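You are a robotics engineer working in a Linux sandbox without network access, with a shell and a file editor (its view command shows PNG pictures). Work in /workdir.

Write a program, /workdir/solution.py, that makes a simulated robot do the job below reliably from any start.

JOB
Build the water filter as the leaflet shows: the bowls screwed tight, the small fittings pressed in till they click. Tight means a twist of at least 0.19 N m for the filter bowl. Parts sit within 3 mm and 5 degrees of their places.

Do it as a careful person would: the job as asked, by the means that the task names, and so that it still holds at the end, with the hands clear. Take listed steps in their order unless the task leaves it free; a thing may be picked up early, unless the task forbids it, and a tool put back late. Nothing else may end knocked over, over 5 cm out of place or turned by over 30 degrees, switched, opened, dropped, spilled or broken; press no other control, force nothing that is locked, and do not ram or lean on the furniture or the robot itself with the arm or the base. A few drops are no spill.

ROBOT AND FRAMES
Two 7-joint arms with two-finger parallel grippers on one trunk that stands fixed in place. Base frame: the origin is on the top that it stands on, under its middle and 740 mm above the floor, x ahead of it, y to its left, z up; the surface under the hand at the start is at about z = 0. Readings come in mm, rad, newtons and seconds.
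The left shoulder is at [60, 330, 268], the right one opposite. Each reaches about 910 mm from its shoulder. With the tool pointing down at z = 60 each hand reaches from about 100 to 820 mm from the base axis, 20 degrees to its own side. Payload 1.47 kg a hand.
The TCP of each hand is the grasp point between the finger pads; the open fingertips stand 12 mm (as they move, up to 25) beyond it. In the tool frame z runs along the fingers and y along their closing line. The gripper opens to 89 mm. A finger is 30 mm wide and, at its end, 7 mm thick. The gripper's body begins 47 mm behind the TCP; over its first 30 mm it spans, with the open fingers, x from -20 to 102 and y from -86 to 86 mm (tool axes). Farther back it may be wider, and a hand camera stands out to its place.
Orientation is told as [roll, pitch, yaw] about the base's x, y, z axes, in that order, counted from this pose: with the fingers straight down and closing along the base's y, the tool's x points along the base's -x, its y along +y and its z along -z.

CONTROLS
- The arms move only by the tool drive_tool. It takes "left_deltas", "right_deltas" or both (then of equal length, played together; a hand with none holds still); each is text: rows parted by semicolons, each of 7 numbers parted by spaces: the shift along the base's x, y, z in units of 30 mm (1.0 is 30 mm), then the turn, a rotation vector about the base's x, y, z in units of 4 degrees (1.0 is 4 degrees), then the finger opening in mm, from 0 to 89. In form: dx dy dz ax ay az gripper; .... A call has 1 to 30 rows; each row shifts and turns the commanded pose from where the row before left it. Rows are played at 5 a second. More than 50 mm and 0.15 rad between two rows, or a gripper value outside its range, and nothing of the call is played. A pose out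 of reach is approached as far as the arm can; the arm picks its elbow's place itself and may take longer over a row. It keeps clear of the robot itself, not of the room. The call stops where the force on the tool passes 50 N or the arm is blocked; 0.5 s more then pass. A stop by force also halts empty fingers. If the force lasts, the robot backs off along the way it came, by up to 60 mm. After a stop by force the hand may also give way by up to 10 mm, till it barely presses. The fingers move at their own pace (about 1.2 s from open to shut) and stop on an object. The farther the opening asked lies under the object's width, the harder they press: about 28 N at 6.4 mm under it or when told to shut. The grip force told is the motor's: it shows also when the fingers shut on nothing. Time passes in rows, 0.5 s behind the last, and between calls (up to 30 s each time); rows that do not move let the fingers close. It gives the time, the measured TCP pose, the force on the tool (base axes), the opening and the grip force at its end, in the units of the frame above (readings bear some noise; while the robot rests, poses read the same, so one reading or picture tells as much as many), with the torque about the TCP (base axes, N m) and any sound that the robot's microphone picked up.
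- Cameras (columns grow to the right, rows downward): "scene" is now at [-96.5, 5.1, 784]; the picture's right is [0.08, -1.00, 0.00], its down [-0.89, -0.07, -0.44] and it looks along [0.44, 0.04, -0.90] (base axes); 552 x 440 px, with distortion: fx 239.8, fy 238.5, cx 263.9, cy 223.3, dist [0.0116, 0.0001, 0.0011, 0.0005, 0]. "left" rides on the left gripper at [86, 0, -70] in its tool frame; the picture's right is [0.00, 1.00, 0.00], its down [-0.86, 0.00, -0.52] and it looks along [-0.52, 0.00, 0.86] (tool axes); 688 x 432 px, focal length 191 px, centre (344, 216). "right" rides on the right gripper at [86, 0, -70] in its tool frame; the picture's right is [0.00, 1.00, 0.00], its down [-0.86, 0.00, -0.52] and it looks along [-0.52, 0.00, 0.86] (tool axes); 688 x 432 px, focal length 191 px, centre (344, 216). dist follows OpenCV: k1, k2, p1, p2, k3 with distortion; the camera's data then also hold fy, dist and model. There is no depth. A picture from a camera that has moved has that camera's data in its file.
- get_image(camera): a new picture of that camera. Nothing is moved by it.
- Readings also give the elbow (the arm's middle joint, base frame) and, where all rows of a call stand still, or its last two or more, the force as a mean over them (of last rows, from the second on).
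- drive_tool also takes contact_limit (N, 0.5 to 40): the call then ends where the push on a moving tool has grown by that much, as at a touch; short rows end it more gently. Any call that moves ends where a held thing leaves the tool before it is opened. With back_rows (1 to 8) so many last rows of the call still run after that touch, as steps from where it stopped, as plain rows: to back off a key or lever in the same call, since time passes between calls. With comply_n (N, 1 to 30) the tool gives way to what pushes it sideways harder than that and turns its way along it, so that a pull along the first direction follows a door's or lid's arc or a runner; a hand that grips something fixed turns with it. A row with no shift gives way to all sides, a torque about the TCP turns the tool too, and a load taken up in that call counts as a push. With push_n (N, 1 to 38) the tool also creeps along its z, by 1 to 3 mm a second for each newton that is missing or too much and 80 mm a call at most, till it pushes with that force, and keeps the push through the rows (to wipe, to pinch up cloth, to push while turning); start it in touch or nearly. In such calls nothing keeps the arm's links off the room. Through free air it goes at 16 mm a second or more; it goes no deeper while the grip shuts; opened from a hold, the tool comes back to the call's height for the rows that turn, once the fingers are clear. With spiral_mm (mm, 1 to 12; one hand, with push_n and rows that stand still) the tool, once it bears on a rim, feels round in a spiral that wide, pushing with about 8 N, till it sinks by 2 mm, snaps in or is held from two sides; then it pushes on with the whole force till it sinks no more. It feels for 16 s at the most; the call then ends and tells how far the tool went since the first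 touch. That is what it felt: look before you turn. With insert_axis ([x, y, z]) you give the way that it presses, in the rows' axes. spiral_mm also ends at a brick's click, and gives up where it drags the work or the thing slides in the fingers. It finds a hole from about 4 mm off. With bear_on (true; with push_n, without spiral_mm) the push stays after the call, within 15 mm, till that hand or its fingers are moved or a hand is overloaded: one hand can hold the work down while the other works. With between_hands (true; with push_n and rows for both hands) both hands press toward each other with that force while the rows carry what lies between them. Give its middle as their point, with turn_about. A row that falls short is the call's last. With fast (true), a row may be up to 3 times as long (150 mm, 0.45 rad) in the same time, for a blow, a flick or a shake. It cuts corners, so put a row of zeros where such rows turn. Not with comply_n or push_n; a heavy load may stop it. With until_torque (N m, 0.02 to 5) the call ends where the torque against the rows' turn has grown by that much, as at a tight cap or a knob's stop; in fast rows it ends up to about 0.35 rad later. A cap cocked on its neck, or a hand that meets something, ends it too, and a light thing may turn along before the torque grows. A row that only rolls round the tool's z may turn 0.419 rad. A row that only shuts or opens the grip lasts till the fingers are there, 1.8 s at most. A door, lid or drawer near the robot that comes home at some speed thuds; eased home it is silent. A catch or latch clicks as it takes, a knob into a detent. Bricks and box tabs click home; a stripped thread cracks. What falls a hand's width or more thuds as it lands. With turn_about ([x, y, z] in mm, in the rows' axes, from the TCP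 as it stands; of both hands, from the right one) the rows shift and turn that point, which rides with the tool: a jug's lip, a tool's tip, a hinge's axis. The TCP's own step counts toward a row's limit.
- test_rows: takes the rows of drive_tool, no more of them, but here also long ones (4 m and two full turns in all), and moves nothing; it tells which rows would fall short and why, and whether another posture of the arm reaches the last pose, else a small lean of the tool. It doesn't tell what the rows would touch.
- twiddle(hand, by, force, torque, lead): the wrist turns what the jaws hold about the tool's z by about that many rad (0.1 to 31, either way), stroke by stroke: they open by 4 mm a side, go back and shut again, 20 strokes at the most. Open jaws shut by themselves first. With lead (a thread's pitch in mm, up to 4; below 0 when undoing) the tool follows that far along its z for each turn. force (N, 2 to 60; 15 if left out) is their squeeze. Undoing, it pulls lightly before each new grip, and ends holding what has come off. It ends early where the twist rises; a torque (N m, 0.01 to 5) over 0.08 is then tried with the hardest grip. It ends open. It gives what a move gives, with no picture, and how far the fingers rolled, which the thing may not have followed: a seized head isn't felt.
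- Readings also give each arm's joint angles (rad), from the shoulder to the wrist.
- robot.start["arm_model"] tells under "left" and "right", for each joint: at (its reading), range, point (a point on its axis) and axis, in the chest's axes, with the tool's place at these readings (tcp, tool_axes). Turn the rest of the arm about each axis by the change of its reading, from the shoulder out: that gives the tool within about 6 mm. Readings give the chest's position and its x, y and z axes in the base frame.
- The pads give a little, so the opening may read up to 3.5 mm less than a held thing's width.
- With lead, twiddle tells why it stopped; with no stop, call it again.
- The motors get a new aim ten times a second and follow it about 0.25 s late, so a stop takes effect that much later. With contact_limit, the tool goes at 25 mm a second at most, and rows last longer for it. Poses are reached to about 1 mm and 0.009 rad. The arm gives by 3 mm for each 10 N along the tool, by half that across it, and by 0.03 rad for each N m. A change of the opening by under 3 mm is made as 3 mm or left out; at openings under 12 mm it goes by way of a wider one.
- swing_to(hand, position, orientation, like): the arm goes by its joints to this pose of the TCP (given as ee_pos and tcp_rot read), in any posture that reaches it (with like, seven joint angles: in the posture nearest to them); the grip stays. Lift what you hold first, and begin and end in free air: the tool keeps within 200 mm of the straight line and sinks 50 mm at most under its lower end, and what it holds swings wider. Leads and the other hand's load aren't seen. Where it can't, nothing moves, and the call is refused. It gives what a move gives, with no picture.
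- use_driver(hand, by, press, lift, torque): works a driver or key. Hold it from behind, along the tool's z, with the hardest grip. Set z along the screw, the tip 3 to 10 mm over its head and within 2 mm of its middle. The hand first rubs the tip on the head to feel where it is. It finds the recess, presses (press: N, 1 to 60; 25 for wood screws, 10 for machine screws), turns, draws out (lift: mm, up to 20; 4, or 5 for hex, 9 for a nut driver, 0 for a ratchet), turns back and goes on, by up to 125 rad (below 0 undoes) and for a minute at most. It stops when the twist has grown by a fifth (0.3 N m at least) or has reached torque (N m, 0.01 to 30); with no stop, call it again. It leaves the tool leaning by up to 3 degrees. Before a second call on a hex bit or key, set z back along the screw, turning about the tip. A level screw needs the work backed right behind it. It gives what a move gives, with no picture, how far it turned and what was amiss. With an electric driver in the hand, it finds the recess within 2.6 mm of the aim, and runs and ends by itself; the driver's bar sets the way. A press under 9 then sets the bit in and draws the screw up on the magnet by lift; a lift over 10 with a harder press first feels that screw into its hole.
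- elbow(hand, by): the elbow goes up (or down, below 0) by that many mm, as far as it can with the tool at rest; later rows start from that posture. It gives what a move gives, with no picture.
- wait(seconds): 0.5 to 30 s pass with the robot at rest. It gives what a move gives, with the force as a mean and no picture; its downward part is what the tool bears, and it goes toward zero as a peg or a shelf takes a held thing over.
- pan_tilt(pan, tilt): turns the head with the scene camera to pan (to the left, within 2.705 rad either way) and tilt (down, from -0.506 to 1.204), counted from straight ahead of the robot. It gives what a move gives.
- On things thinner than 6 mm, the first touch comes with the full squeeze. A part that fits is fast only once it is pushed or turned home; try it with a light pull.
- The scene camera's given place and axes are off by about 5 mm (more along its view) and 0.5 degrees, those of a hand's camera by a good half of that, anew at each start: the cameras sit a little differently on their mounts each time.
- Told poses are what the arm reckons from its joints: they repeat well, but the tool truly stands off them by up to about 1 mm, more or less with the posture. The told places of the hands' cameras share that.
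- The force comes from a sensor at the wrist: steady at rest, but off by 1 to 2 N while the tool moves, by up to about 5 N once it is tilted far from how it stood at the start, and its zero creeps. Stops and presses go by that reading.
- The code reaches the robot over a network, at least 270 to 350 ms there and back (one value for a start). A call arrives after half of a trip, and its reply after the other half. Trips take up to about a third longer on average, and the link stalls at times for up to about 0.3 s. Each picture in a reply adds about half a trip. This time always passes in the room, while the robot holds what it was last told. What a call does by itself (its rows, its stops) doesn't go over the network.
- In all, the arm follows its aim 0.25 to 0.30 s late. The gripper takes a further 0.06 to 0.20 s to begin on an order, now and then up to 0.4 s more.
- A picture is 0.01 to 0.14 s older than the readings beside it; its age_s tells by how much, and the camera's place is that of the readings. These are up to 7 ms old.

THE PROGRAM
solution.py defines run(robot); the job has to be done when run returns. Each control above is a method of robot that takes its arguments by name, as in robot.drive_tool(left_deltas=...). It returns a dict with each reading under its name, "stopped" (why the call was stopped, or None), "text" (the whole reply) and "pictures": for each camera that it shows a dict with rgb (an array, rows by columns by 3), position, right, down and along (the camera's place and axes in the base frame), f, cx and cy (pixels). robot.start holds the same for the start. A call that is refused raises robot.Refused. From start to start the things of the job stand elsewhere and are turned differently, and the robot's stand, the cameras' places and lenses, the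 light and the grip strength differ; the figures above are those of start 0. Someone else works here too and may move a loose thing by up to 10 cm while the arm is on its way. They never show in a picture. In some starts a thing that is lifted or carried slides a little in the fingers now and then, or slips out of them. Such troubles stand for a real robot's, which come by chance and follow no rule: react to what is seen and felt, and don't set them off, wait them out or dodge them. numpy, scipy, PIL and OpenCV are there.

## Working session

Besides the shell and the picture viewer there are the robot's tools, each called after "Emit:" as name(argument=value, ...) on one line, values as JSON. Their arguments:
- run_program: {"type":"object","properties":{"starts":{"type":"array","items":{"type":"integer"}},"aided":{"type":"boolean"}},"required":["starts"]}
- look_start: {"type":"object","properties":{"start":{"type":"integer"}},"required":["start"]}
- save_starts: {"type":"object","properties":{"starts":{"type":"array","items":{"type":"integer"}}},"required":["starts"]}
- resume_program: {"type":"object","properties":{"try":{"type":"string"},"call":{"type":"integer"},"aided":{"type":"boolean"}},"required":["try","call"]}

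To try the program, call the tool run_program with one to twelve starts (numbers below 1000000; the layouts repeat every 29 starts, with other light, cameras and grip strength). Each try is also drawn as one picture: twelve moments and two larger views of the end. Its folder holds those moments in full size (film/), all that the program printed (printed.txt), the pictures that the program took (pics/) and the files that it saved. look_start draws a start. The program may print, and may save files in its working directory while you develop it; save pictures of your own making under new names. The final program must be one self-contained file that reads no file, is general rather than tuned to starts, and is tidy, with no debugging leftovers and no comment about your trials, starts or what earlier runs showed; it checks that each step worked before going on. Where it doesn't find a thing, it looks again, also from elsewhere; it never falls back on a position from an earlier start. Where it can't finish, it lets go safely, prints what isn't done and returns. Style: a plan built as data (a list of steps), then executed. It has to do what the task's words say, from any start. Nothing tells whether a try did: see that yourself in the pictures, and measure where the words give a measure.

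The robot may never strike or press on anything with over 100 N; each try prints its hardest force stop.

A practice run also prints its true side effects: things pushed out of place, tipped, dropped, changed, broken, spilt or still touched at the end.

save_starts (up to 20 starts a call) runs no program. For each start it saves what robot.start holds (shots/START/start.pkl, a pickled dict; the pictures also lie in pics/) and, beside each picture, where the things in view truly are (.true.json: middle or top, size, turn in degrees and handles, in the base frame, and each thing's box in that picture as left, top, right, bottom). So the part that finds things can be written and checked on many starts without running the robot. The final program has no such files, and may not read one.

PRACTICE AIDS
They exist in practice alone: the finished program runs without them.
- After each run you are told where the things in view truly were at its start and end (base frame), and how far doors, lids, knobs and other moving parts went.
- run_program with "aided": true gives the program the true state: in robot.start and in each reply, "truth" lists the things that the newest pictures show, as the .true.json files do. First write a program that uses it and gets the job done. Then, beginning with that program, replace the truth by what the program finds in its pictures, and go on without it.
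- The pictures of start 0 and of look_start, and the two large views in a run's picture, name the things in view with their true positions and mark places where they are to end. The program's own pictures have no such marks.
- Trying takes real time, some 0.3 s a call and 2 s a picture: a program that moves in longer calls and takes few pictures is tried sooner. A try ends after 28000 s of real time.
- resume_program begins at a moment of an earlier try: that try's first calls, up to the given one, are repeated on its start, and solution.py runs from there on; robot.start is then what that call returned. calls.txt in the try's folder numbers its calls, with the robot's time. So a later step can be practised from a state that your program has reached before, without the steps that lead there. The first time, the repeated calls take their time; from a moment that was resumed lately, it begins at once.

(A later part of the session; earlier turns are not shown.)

View /tmp/m.png

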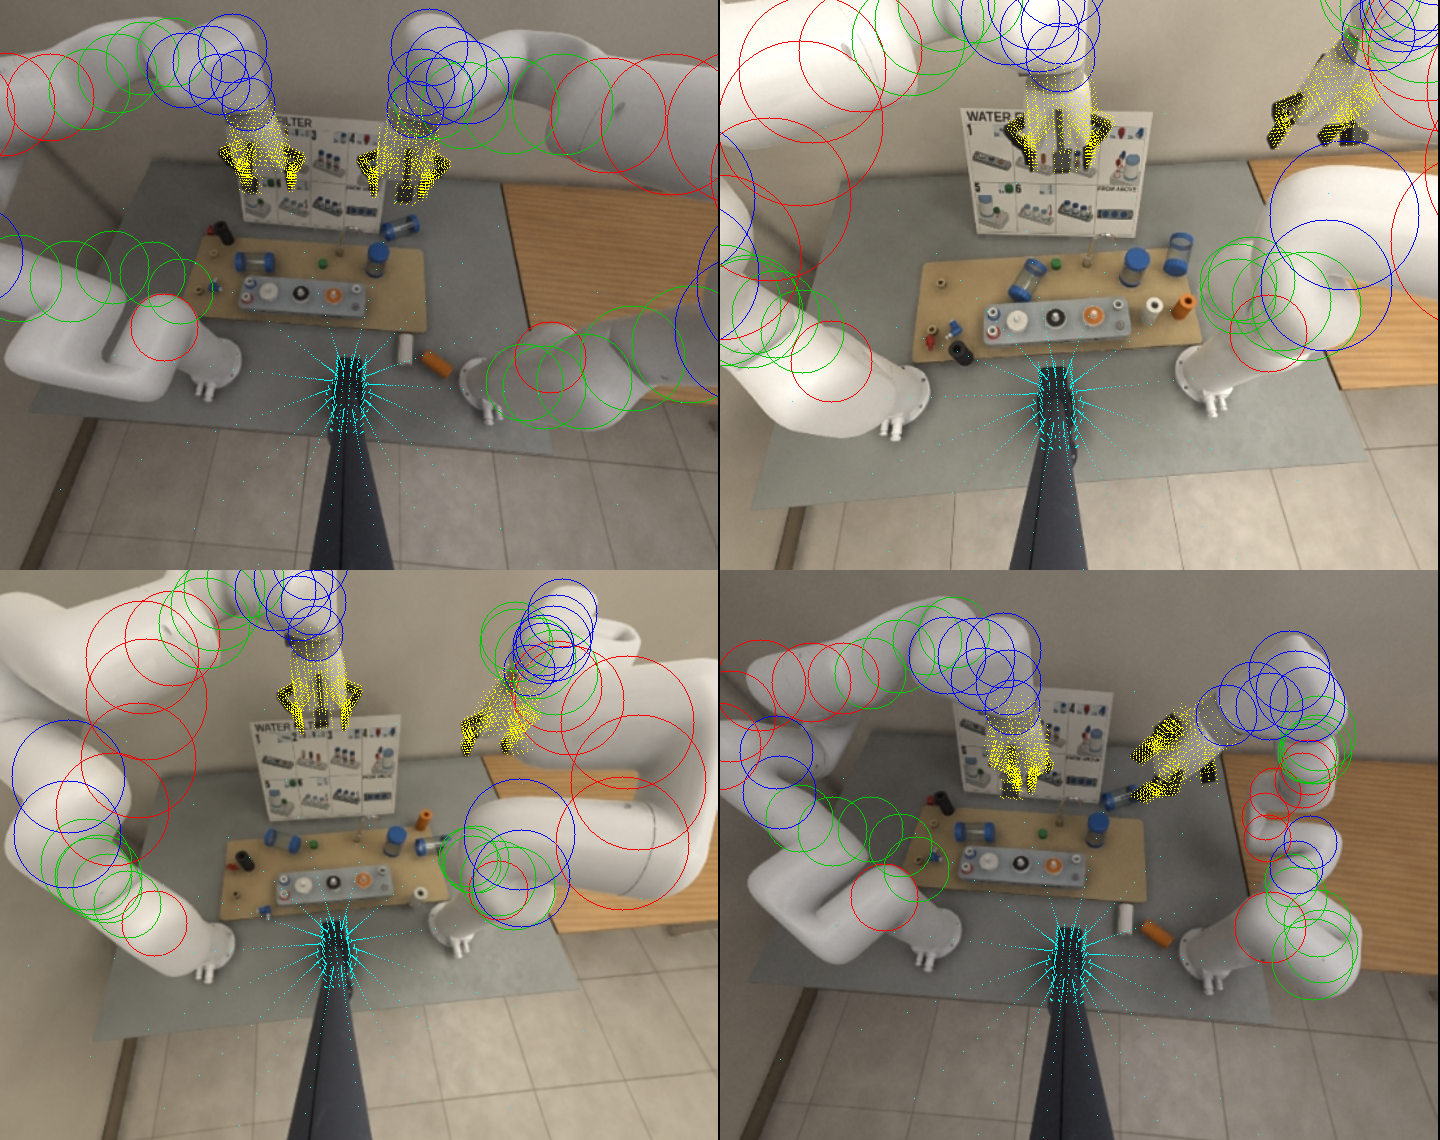

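```bash
cd /workdir; ls; ls dev src runs; cat dev/build.sh; cat src/a_geom.py
```

```text
dev
pics
runs
shots
solution.py
src
start0
dev:
__pycache__
build.sh
e1.py
e2.py
e3.py
e4.py
e5.py
e6.py
e7.py
e8.py
kin.py
lib.py
mont.py
sol.py
summ.py
t1.py
t2.py
t3.py
t4.py
t5.py
t6.py

runs:
003_start0
004_start0
005_start0
006_start15
007_start15
008_start0
009_start1
009_start2
009_start3
009_start4
010_start13
010_start22
010_start27

src:
a_geom.py
b_robot.py
#!/bin/bash
cd /workdir; cat src/[a-z]_*.py > dev/sol.py
"""Assembles the water filter of the leaflet with two arms and their hand cameras.

Lengths are in mm and angles in rad. A pose is a 4x4 matrix in the robot's base frame. A part's own frame has its
origin at its foot and z along the axis on which it is mounted.
"""
import time
from collections import namedtuple
from dataclasses import dataclass, field

import cv2
import numpy as np
from scipy.spatial.transform import Rotation

cv2.setNumThreads(1)

HANDS = ("left", "right")
X, Y, Z = np.eye(3)
DEG = np.pi / 180


class Trouble(Exception):
    """An action did not work out; the step looks again and starts over."""


# ---------------------------------------------------------------------------------------------------- geometry

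def unit(v):
    v = np.asarray(v, float)
    return v / np.maximum(np.linalg.norm(v, axis=-1, keepdims=True), 1e-12)


def cross(a, b):
    return a[..., [1, 2, 0]] * b[..., [2, 0, 1]] - a[..., [2, 0, 1]] * b[..., [1, 2, 0]]


def rot(vector):
    return Rotation.from_rotvec(vector).as_matrix()


def rotvec(matrix):
    return Rotation.from_matrix(matrix).as_rotvec()


def pose(place=(0, 0, 0), turn=np.eye(3)):
    place, turn = np.asarray(place, float), np.asarray(turn, float)
    out = np.zeros(np.broadcast_shapes(place.shape[:-1], turn.shape[:-2]) + (4, 4))
    out[..., :3, :3], out[..., :3, 3], out[..., 3, 3] = turn, place, 1
    return out


def inverse(frame):
    back = np.swapaxes(frame[..., :3, :3], -1, -2)
    return pose(-(back @ frame[..., :3, 3:])[..., 0], back)


def apply(frame, points):
    """Points (n, 3) of a frame, or of each of many frames, in the parent's axes."""
    return np.asarray(points, float) @ np.swapaxes(frame[..., :3, :3], -1, -2) + frame[..., None, :3, 3]


def shifted(frame, by):
    out = frame.copy()
    out[..., :3, 3] += by
    return out


def turned(frame, vector, about):
    """The frame turned by a rotation vector about a point."""
    turn = rot(vector)
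    return pose(about + turn @ (frame[:3, 3] - about), turn @ frame[:3, :3])


def angle_between(a, b):
    return float(np.arccos(np.clip(unit(a) @ unit(b), -1, 1)))


def axes_along(z, x=X):
    """A rotation whose third column is z and whose first is as near to x as can be."""
    z = unit(z)
    if abs(z @ unit(x)) > 0.999:
        x = Y if abs(z[1]) < 0.9 else X
    y = unit(cross(z, np.asarray(x, float)))
    return np.column_stack([cross(y, z), y, z])


def line_of_poses(start, end, step=25.0, turn_step=0.11, turn=None):
    """Evenly spaced poses after start up to end; turn may give the long way round."""
    turn = rotvec(end[:3, :3] @ start[:3, :3].T) if turn is None else turn
    way = end[:3, 3] - start[:3, 3]
    count = max(1, int(np.ceil(max(np.linalg.norm(way) / step, np.linalg.norm(turn) / turn_step))))
    share = np.arange(1, count + 1)[:, None] / count
    return pose(start[:3, 3] + share * way, rot(share * turn) @ start[:3, :3])


class Solids:
    """A set of cylinders and boxes, each with a frame at its middle, half sizes, a bore radius and a colour."""

    def __init__(self, frames=(), halves=(), round_=(), bores=(), colours=()):
        self.frames = np.reshape(frames, (-1, 4, 4)).astype(float)
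        self.halves = np.reshape(halves, (-1, 3)).astype(float)
        self.round = np.asarray(round_, bool)
        self.bores = np.asarray(bores, float)
        self.colours = np.asarray(colours, int)

    def _fields(self):
        return self.frames, self.halves, self.round, self.bores, self.colours

    def __len__(self):
        return len(self.frames)

    def __add__(self, other):
        return Solids(*(np.concatenate(pair) for pair in zip(self._fields(), other._fields())))

    def __getitem__(self, which):
        return Solids(*(values[which] for values in self._fields()))

    def at(self, frame):
        return Solids(frame @ self.frames, *self._fields()[1:])

    def _local(self, points):
        turns = self.frames[:, :3, :3]
        flat = points @ turns.transpose(1, 0, 2).reshape(3, -1).astype(points.dtype)
        return flat.reshape(len(points), -1, 3) - np.einsum("kij,ki->kj", turns, self.frames[:, :3, 3]).astype(points.dtype)

    def distances(self, points):
        """Signed distance (n, k) of each point from each solid, bores left aside."""
        local = np.abs(self._local(np.asarray(points, np.float32)))
        x, y, z = local[..., 0], local[..., 1], local[..., 2]
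        half = self.halves.astype(np.float32)
        a = np.where(self.round, np.sqrt(x * x + y * y), x) - half[:, 0]
        b = np.where(self.round, np.float32(-1e4), y - half[:, 1])
        c = z - half[:, 2]
        inside = np.minimum(np.maximum(np.maximum(a, b), c), 0)
        return np.sqrt(np.maximum(a, 0) ** 2 + np.maximum(b, 0) ** 2 + np.maximum(c, 0) ** 2) + inside

    def clearance(self, balls, radii, enough=60.0):
        """Least gap, capped at enough, between the solids and each group of balls (..., n, 3)."""
        groups = balls.reshape(-1, *balls.shape[-2:])
        out = np.full(len(groups), enough)
        if len(self):
            middles = groups.mean(1)
            spans = (np.linalg.norm(groups - middles[:, None], axis=2) + radii).max(1)
            close = self.distances(middles) < spans[:, None] + enough
            batch = max(1, 4000 // groups.shape[1])
            for first in range(0, len(groups), batch):
                some = slice(first, first + batch)
                near = close[some].any(0)
                if near.any():
                    gaps = self[near].distances(groups[some].reshape(-1, 3)).min(1).reshape(-1, groups.shape[1])
                    out[some] = np.minimum((gaps - radii).min(1), enough)
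        return out.reshape(balls.shape[:-2])

    def cast(self, origin, rays):
        """Where each ray first enters a solid, in lengths of the ray (inf for none), and that solid's colour."""
        if not len(self) or not len(rays):
            return np.full(len(rays), np.inf), np.full(len(rays), -1)
        o = self._local(origin[None])
        d = self._local(origin + rays) - o
        d = np.where(np.abs(d) < 1e-9, 1e-9, d)
        low, high = (-self.halves - o) / d, (self.halves - o) / d
        enter, leave = np.minimum(low, high).max(2), np.maximum(low, high).min(2)
        a = d[..., 0] ** 2 + d[..., 1] ** 2
        b = (o[..., 0] * d[..., 0] + o[..., 1] * d[..., 1]) / a
        c = o[..., 0] ** 2 + o[..., 1] ** 2
        outer = b * b - (c - self.halves[:, 0] ** 2) / a
        root = np.sqrt(np.maximum(outer, 0))
        enter = np.where(self.round, np.where(outer > 0, np.maximum(enter, -b - root), np.inf), enter)
        leave = np.where(self.round, np.minimum(leave, -b + root), leave)
        root = np.sqrt(np.maximum(b * b - (c - self.bores ** 2) / a, 0))
        enter = np.where((self.bores > 0) & (np.abs(enter + b) < root), -b + root, enter)
        enter = np.where((enter < leave) & (enter > 0), enter, np.inf)
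        depth = enter.min(1)
        return depth, np.where(np.isfinite(depth), self.colours[enter.argmin(1)], -1)

    def skin(self, spacing):
        """Points about spacing apart over the surfaces."""
        points = []
        for frame, half, is_round in zip(self.frames, self.halves, self.round):
            ticks = [np.linspace(-h, h, int(np.ceil(2 * h / spacing)) + 1) for h in half]
            if is_round:
                around = np.linspace(0, 2 * np.pi, max(8, int(2 * np.pi * half[0] / spacing)), endpoint=False)
                own = [(half[0] * np.cos(a), half[0] * np.sin(a), z) for a in around for z in ticks[2]]
                own += [(0, 0, -half[2]), (0, 0, half[2])]
            else:
                grid = np.stack(np.meshgrid(*ticks), -1).reshape(-1, 3)
                own = grid[(np.abs(grid) > half - 1e-6).any(1)]
            points.append(apply(frame, own))
        return np.concatenate(points)


def rod(start, end, radius, colour=-1, bore=0.0):
    start, end = np.asarray(start, float), np.asarray(end, float)
    half = (radius, radius, np.linalg.norm(end - start) / 2)
    return Solids(pose((start + end) / 2, axes_along(end - start)), half, [True], [bore], [colour])


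def post(low, high, radius, colour=-1, bore=0.0, at=(0, 0)):
    return rod((*at, low), (*at, high), radius, colour, bore)


def block(xs, ys, zs, colour=-1):
    spans = np.array([xs, ys, zs], float)
    return Solids(pose(spans.mean(1)), np.abs(spans[:, 1] - spans[:, 0]) / 2, [False], [0], [colour])


def joined(pieces):
    return sum(pieces, Solids())
```

```bash
cd /workdir; cat src/b_robot.py; cat dev/t6.py; cat dev/mont.py; cat dev/summ.py
```

```text
# ---------------------------------------------------------------------------------------------------- the robot's build

TOOL_DOWN = np.diag([-1.0, 1.0, -1.0])
OPEN = 89.0
CAMERA_MOUNT = pose((86, 0, -70), np.column_stack([Y, (-0.85592, 0, -0.51712), (-0.51712, 0, 0.85592)]))
MAST = post(0, 45, 52) + block((-75, 65), (-30, 30), (45, 160)) + rod((0, 0, 150), (-110, 0, 800), 38)

# Balls (link, x, y, z, radius) that cover an arm standing straight up, from the foot of its column.
ARM_BALLS = np.array([
    (0, 0, 0, 265, 56), (1, 0, 70, 268, 58), (1, 0, 80, 320, 55), (1, 0, 65, 375, 55), (1, 0, 20, 410, 55),
    (1, 0, 0, 460, 52), (2, 10, 0, 510, 54), (2, 52, 15, 561, 54), (3, 52, -65, 561, 52), (3, 20, -70, 610, 52),
    (3, -15, -55, 655, 52), (3, -25, -10, 690, 50), (3, -25, 0, 735, 46), (4, -25, 0, 780, 46), (4, -25, 25, 820, 48),
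    (4, -25, 52, 860, 46), (4, -25, 55, 903, 46), (5, -25, 0, 903, 48), (5, -63, 0, 903, 48), (5, -101, 0, 895, 46),
    (5, -65, 0, 935, 44), (5, -101, 0, 940, 45), (5, -101, 0, 980, 43)], float)
FOREARM = ARM_BALLS[:, 0] >= 4


def tool_turn(roll=0.0, pitch=0.0, yaw=0.0):
    return Rotation.from_euler("xyz", [roll, pitch, yaw]).as_matrix() @ TOOL_DOWN


def fingertip(gap):
    """How far the fingertips stand beyond the TCP at this opening."""
    return np.sqrt(55.0 ** 2 - (gap / 2 - 9) ** 2) - 29.9


def fingers(gap):
    """The fingers and their links in the tool frame."""
    tip, half = fingertip(gap), gap / 2
    crank = np.arcsin((half - 9) / 55) + 0.41
    pieces = []
    for side in (-1, 1):
        root, bend = (0, side * (half + 11), tip - 44), (0, side * (half + 22), tip - 56)
        knee = (0, side * (35 + 50 * np.sin(crank)), -91 + 50 * np.cos(crank))
        pieces += [block((-16, 16), (side * half, side * (half + 7)), (tip - 38, tip)),
                   block((-16, 16), (side * (half + 2), side * (half + 13)), (tip - 39, tip - 9)),
                   rod(np.add(root, 17 * X), np.subtract(root, 17 * X), 8), rod(root, (0, side * 20, -76), 9),
                   rod(root, bend, 8), rod(bend, knee, 8), rod(knee, (0, side * 35, -91), 8)]
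    return joined(pieces)


PALM = joined([block((-20, 20), (-50, 50), (-80, -47)), block((-29, 29), (-51, 51), (-115, -70)), post(-160, -105, 43),
               block((-57, -28), (-19, 19), (-135, -79)), rod((82, 0, -88), (34, 0, -120), 8),
               block((-14, 14), (-16, 16), (-26, 0)).at(pose((85, 0, -69), CAMERA_MOUNT[:3, :3] @ rot(Z * np.pi / 2)))])
PALM_SKIN = PALM.skin(14.0)


class Arm:
    """Kinematics of one arm, for many postures (n, 7) at once."""

    def __init__(self, model, chest):
        self.zero = np.array(model["at"])
        self.low, self.high = np.array(model["range"]).T
        self.points = apply(chest, model["point"])
        self.axes = unit(np.array(model["axis"]) @ chest[:3, :3].T)
        self.tool = chest @ pose(model["tcp"], np.array(model["tool_axes"]).T)
        self.foot = self.points[0] * (1, 1, 0)
        self.skews = np.array([cross(axis, np.eye(3)).T for axis in self.axes])
        self.ball_links = ARM_BALLS[:, 0].astype(int)
        back = inverse(self.links(np.zeros((1, 7)))[0])[self.ball_links]
        self.ball_places = apply(back, (ARM_BALLS[:, 1:4] + self.foot)[:, None])[:, 0]

    def links(self, joints):
        """How each link is displaced (n, 7, 4, 4) from the model's posture."""
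        by = (joints - self.zero)[..., None, None]
        turns = np.eye(3) + np.sin(by) * self.skews + (1 - np.cos(by)) * (self.skews @ self.skews)
        frames = pose(self.points - (turns @ self.points[..., None])[..., 0], turns)
        for k in range(1, 7):
            frames[:, k] = frames[:, k - 1] @ frames[:, k]
        return frames

    def balls(self, joints):
        frames = self.links(joints)[:, self.ball_links]
        return (frames[..., :3, :3] @ self.ball_places[..., None])[..., 0] + frames[..., :3, 3]

    def _correction(self, joints, targets):
        """The least change of the joints that takes the tool to the targets, and how far off it is in mm."""
        frames = self.links(joints)
        tool = frames[:, 6] @ self.tool
        axes = (frames[..., :3, :3] @ self.axes[..., None])[..., 0]
        points = (frames[..., :3, :3] @ self.points[..., None])[..., 0] + frames[..., :3, 3]
        rates = np.concatenate([cross(axes, tool[:, None, :3, 3] - points) / 300, axes], 2)
        left = targets[..., :3, :3] @ np.swapaxes(tool[:, :3, :3], 1, 2)
        sine = (left[:, [2, 0, 1], [1, 2, 0]] - left[:, [1, 2, 0], [2, 0, 1]]) / 2
        angle = np.arctan2(np.linalg.norm(sine, axis=1), (np.trace(left, axis1=1, axis2=2) - 1) / 2)
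        error = np.concatenate([(targets[..., :3, 3] - tool[:, :3, 3]) / 300, unit(sine) * angle[:, None]], 1)
        gram = np.swapaxes(rates, 1, 2) @ rates + 1e-4 * np.eye(6)
        return (rates @ np.linalg.solve(gram, error[..., None]))[..., 0], 300 * np.linalg.norm(error, axis=1)

    def room(self, joints):
        """The least distance of any joint from its stops."""
        return np.minimum(joints - self.low, self.high - joints).min(-1)

    def postures(self, target):
        """Postures, with the elbow swung to various sides, that put the tool at the target."""
        reach = target[:3, 3] - 200 * target[:3, 2] - self.foot
        bearing = np.arctan2(reach[1], reach[0]) * self.axes[0, 2]
        seeds = [(0, 0, 0)] + [(s * a, -s * b, -s * c) for s in (-1, 1) for a, b, c in
                               ((0.5, 0.4, 0.2), (1.0, 0.7, 0.5), (1.5, 1.0, 0.8), (0.3, 0.9, -0.8), (0, 0, 1.6))]
        joints = np.array([(bearing + a, -0.5, b, 2.1, c, 1.3, 0) for a, b, c in seeds])
        for _ in range(30):
            tool = self.links(joints)[:, 6] @ self.tool
            seen = target[:3, 0] @ tool[:, :3, :2]
            joints[:, 6] += np.arctan2(seen[:, 1], seen[:, 0]) * np.sign(self.axes[6] @ self.tool[:3, 2])
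            change, error = self._correction(joints, target)
            joints += change * np.minimum(1, 0.4 / np.maximum(np.abs(change).max(1, keepdims=True), 1e-9))
            joints[:, :6] = np.clip(joints[:, :6], self.low[:6] + 0.15, self.high[:6] - 0.15)
            if error.max() < 0.5:
                break
        joints[:, 6] = (joints[:, 6] + np.pi) % (2 * np.pi) - np.pi
        return joints[(error < 1) & (self.room(joints) > 0.08)]

    def follow(self, joints, path):
        """The postures (n, m, 7) that the arm passes along m poses, and whether it can follow from each start."""
        passed, fine = [], np.ones(len(joints), bool)
        for target in path:
            before = joints
            for _ in range(2):
                change, error = self._correction(joints, target)
                joints = joints + np.clip(change, -0.5, 0.5)
            room = self.room(joints)
            fine &= (error < 12) & (np.abs(joints - before).max(1) < 0.45)
            fine &= (room > 0.06) | (room >= self.room(before) - 1e-3)
            passed.append(joints)
            if not fine.any():
                break
        return np.stack(passed, 1), fine

    def strain(self, joints):
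        """How awkward postures are: near their stops, or with the elbow swung far over."""
        cramped = np.maximum(0.5 - self.room(joints), 0) * 4
        return cramped + 0.25 * np.abs(joints[..., 2]) + 0.15 * np.abs(joints[..., 4]) + np.maximum(-joints[..., 1] - 1.2, 0)


def arms_of(readings):
    chest = pose(readings["chest position"], np.array(readings["chest axes"]).T)
    return {hand: Arm(readings["arm_model"][hand], chest) for hand in HANDS}


from sol import *
import pickle
def proj(P,pts):
    d=pts-P['position']; w=d@P['along']; u=d@P['right']/w; v=d@P['down']/w
    if 'dist' in P: k=1+P['dist'][0]*(u*u+v*v);u=u*k;v=v*k
    return np.stack([u*P['f']+P['cx'],v*P.get('fy',P['f'])+P['cy']],-1),w
o=[]
def draw(P,rd,arms,k=1.3):
    im=cv2.resize(P['rgb'],None,fx=k,fy=k)
    for h in HANDS:
        q=np.array([rd[h+'_joint angles']])
        uv,w=proj(P,arms[h].balls(q)[0])
        for (a,ww,r,l) in zip(uv,w,ARM_BALLS[:,4],ARM_BALLS[:,0]):
            if ww>0: cv2.circle(im,tuple((a*k).astype(int)),int(r*P['f']/ww*k*np.sqrt(1+((a-[P['cx'],P['cy']])**2).sum()/P['f']**2)**.5),[(255,0,0),(0,200,0),(0,0,255)][int(l)%3],1)
        T=pose(rd[h+'_ee_pos'],tool_turn(*rd[h+'_tcp_rot']))
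        uv,w=proj(P,apply(T,np.vstack([PALM_SKIN,fingers(rd[h+'_finger_gap']).skin(8)])))
        for a in uv[w>0]: cv2.circle(im,tuple((a*k).astype(int)),0,(255,255,0),1)
    uv,w=proj(P,MAST.skin(15))
    for a in uv[w>0]: cv2.circle(im,tuple((a*k).astype(int)),0,(0,255,255),1)
    return cv2.copyMakeBorder(im,0,600,0,300,0)[:570,:720]
for s in (0,9,12):
    d=pickle.load(open(f'../shots/{s}/start.pkl','rb')); arms=arms_of(d); o.append(draw(d['pictures']['scene'],d,arms))
d=pickle.load(open('../runs/005_start0/g4.pkl','rb')); o.append(draw(d['P'],d['read'],arms))
cv2.imwrite('/tmp/m.png',np.vstack([np.hstack(o[:2]),np.hstack(o[2:])])[:,:,::-1])
t=time.time(); Q=arms['left'].postures(pose((300,100,80),tool_turn(0,.5,1))); print(Q.round(2),time.time()-t)
t=time.time(); path=line_of_poses(pose((300,100,80),tool_turn(0,.5,1)),pose((300,-100,200),tool_turn(0,0,-1))); r=arms['left'].follow(Q,path); print(len(path),r[1],time.time()-t)
import sys
from PIL import Image, ImageDraw
# mont.py cols x0,y0,x1,y1 scale files...
cols=int(sys.argv[1]); box=tuple(map(int,sys.argv[2].split(','))); k=float(sys.argv[3]); fs=sys.argv[4:]
w,h=int((box[2]-box[0])*k),int((box[3]-box[1])*k)
W=Image.new('RGB',(w*cols,h*((len(fs)+cols-1)//cols)))
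for i,f in enumerate(fs):
    im=Image.open(f).convert('RGB').crop(box).resize((w,h),Image.LANCZOS)
    ImageDraw.Draw(im).text((3,3),'/'.join(f.split('/')[-2:])[-34:],fill=(255,255,0))
    W.paste(im,((i%cols)*w,(i//cols)*h))
W.save('/tmp/m.png')
import json,glob,pickle,sys
ab={'beige work board':'brd','black cartridge':'K','white cartridge':'W','orange cartridge':'O','filter bowl':'B','filter spout':'sp','flow knob':'kn','flush stopper':'st','inlet elbow':'el','water filter leaflet':'lf','filter base':'base'}
for s in range(int(sys.argv[1]),int(sys.argv[2])):
    th={}
    for c in ['scene','left','right']:
        for t in json.load(open(f'shots/{s}/pics/000_{c}.true.json'))['things']:
            th[(t['name'],tuple(t['centre']))]=t
    print(s,'; '.join('%s %d,%d,%d y%d t%d'%(ab[k[0]],*k[1],th[k]['yaw'],th[k]['tilt']) for k in sorted(th) if ab[k[0]] not in('brd',)))
```

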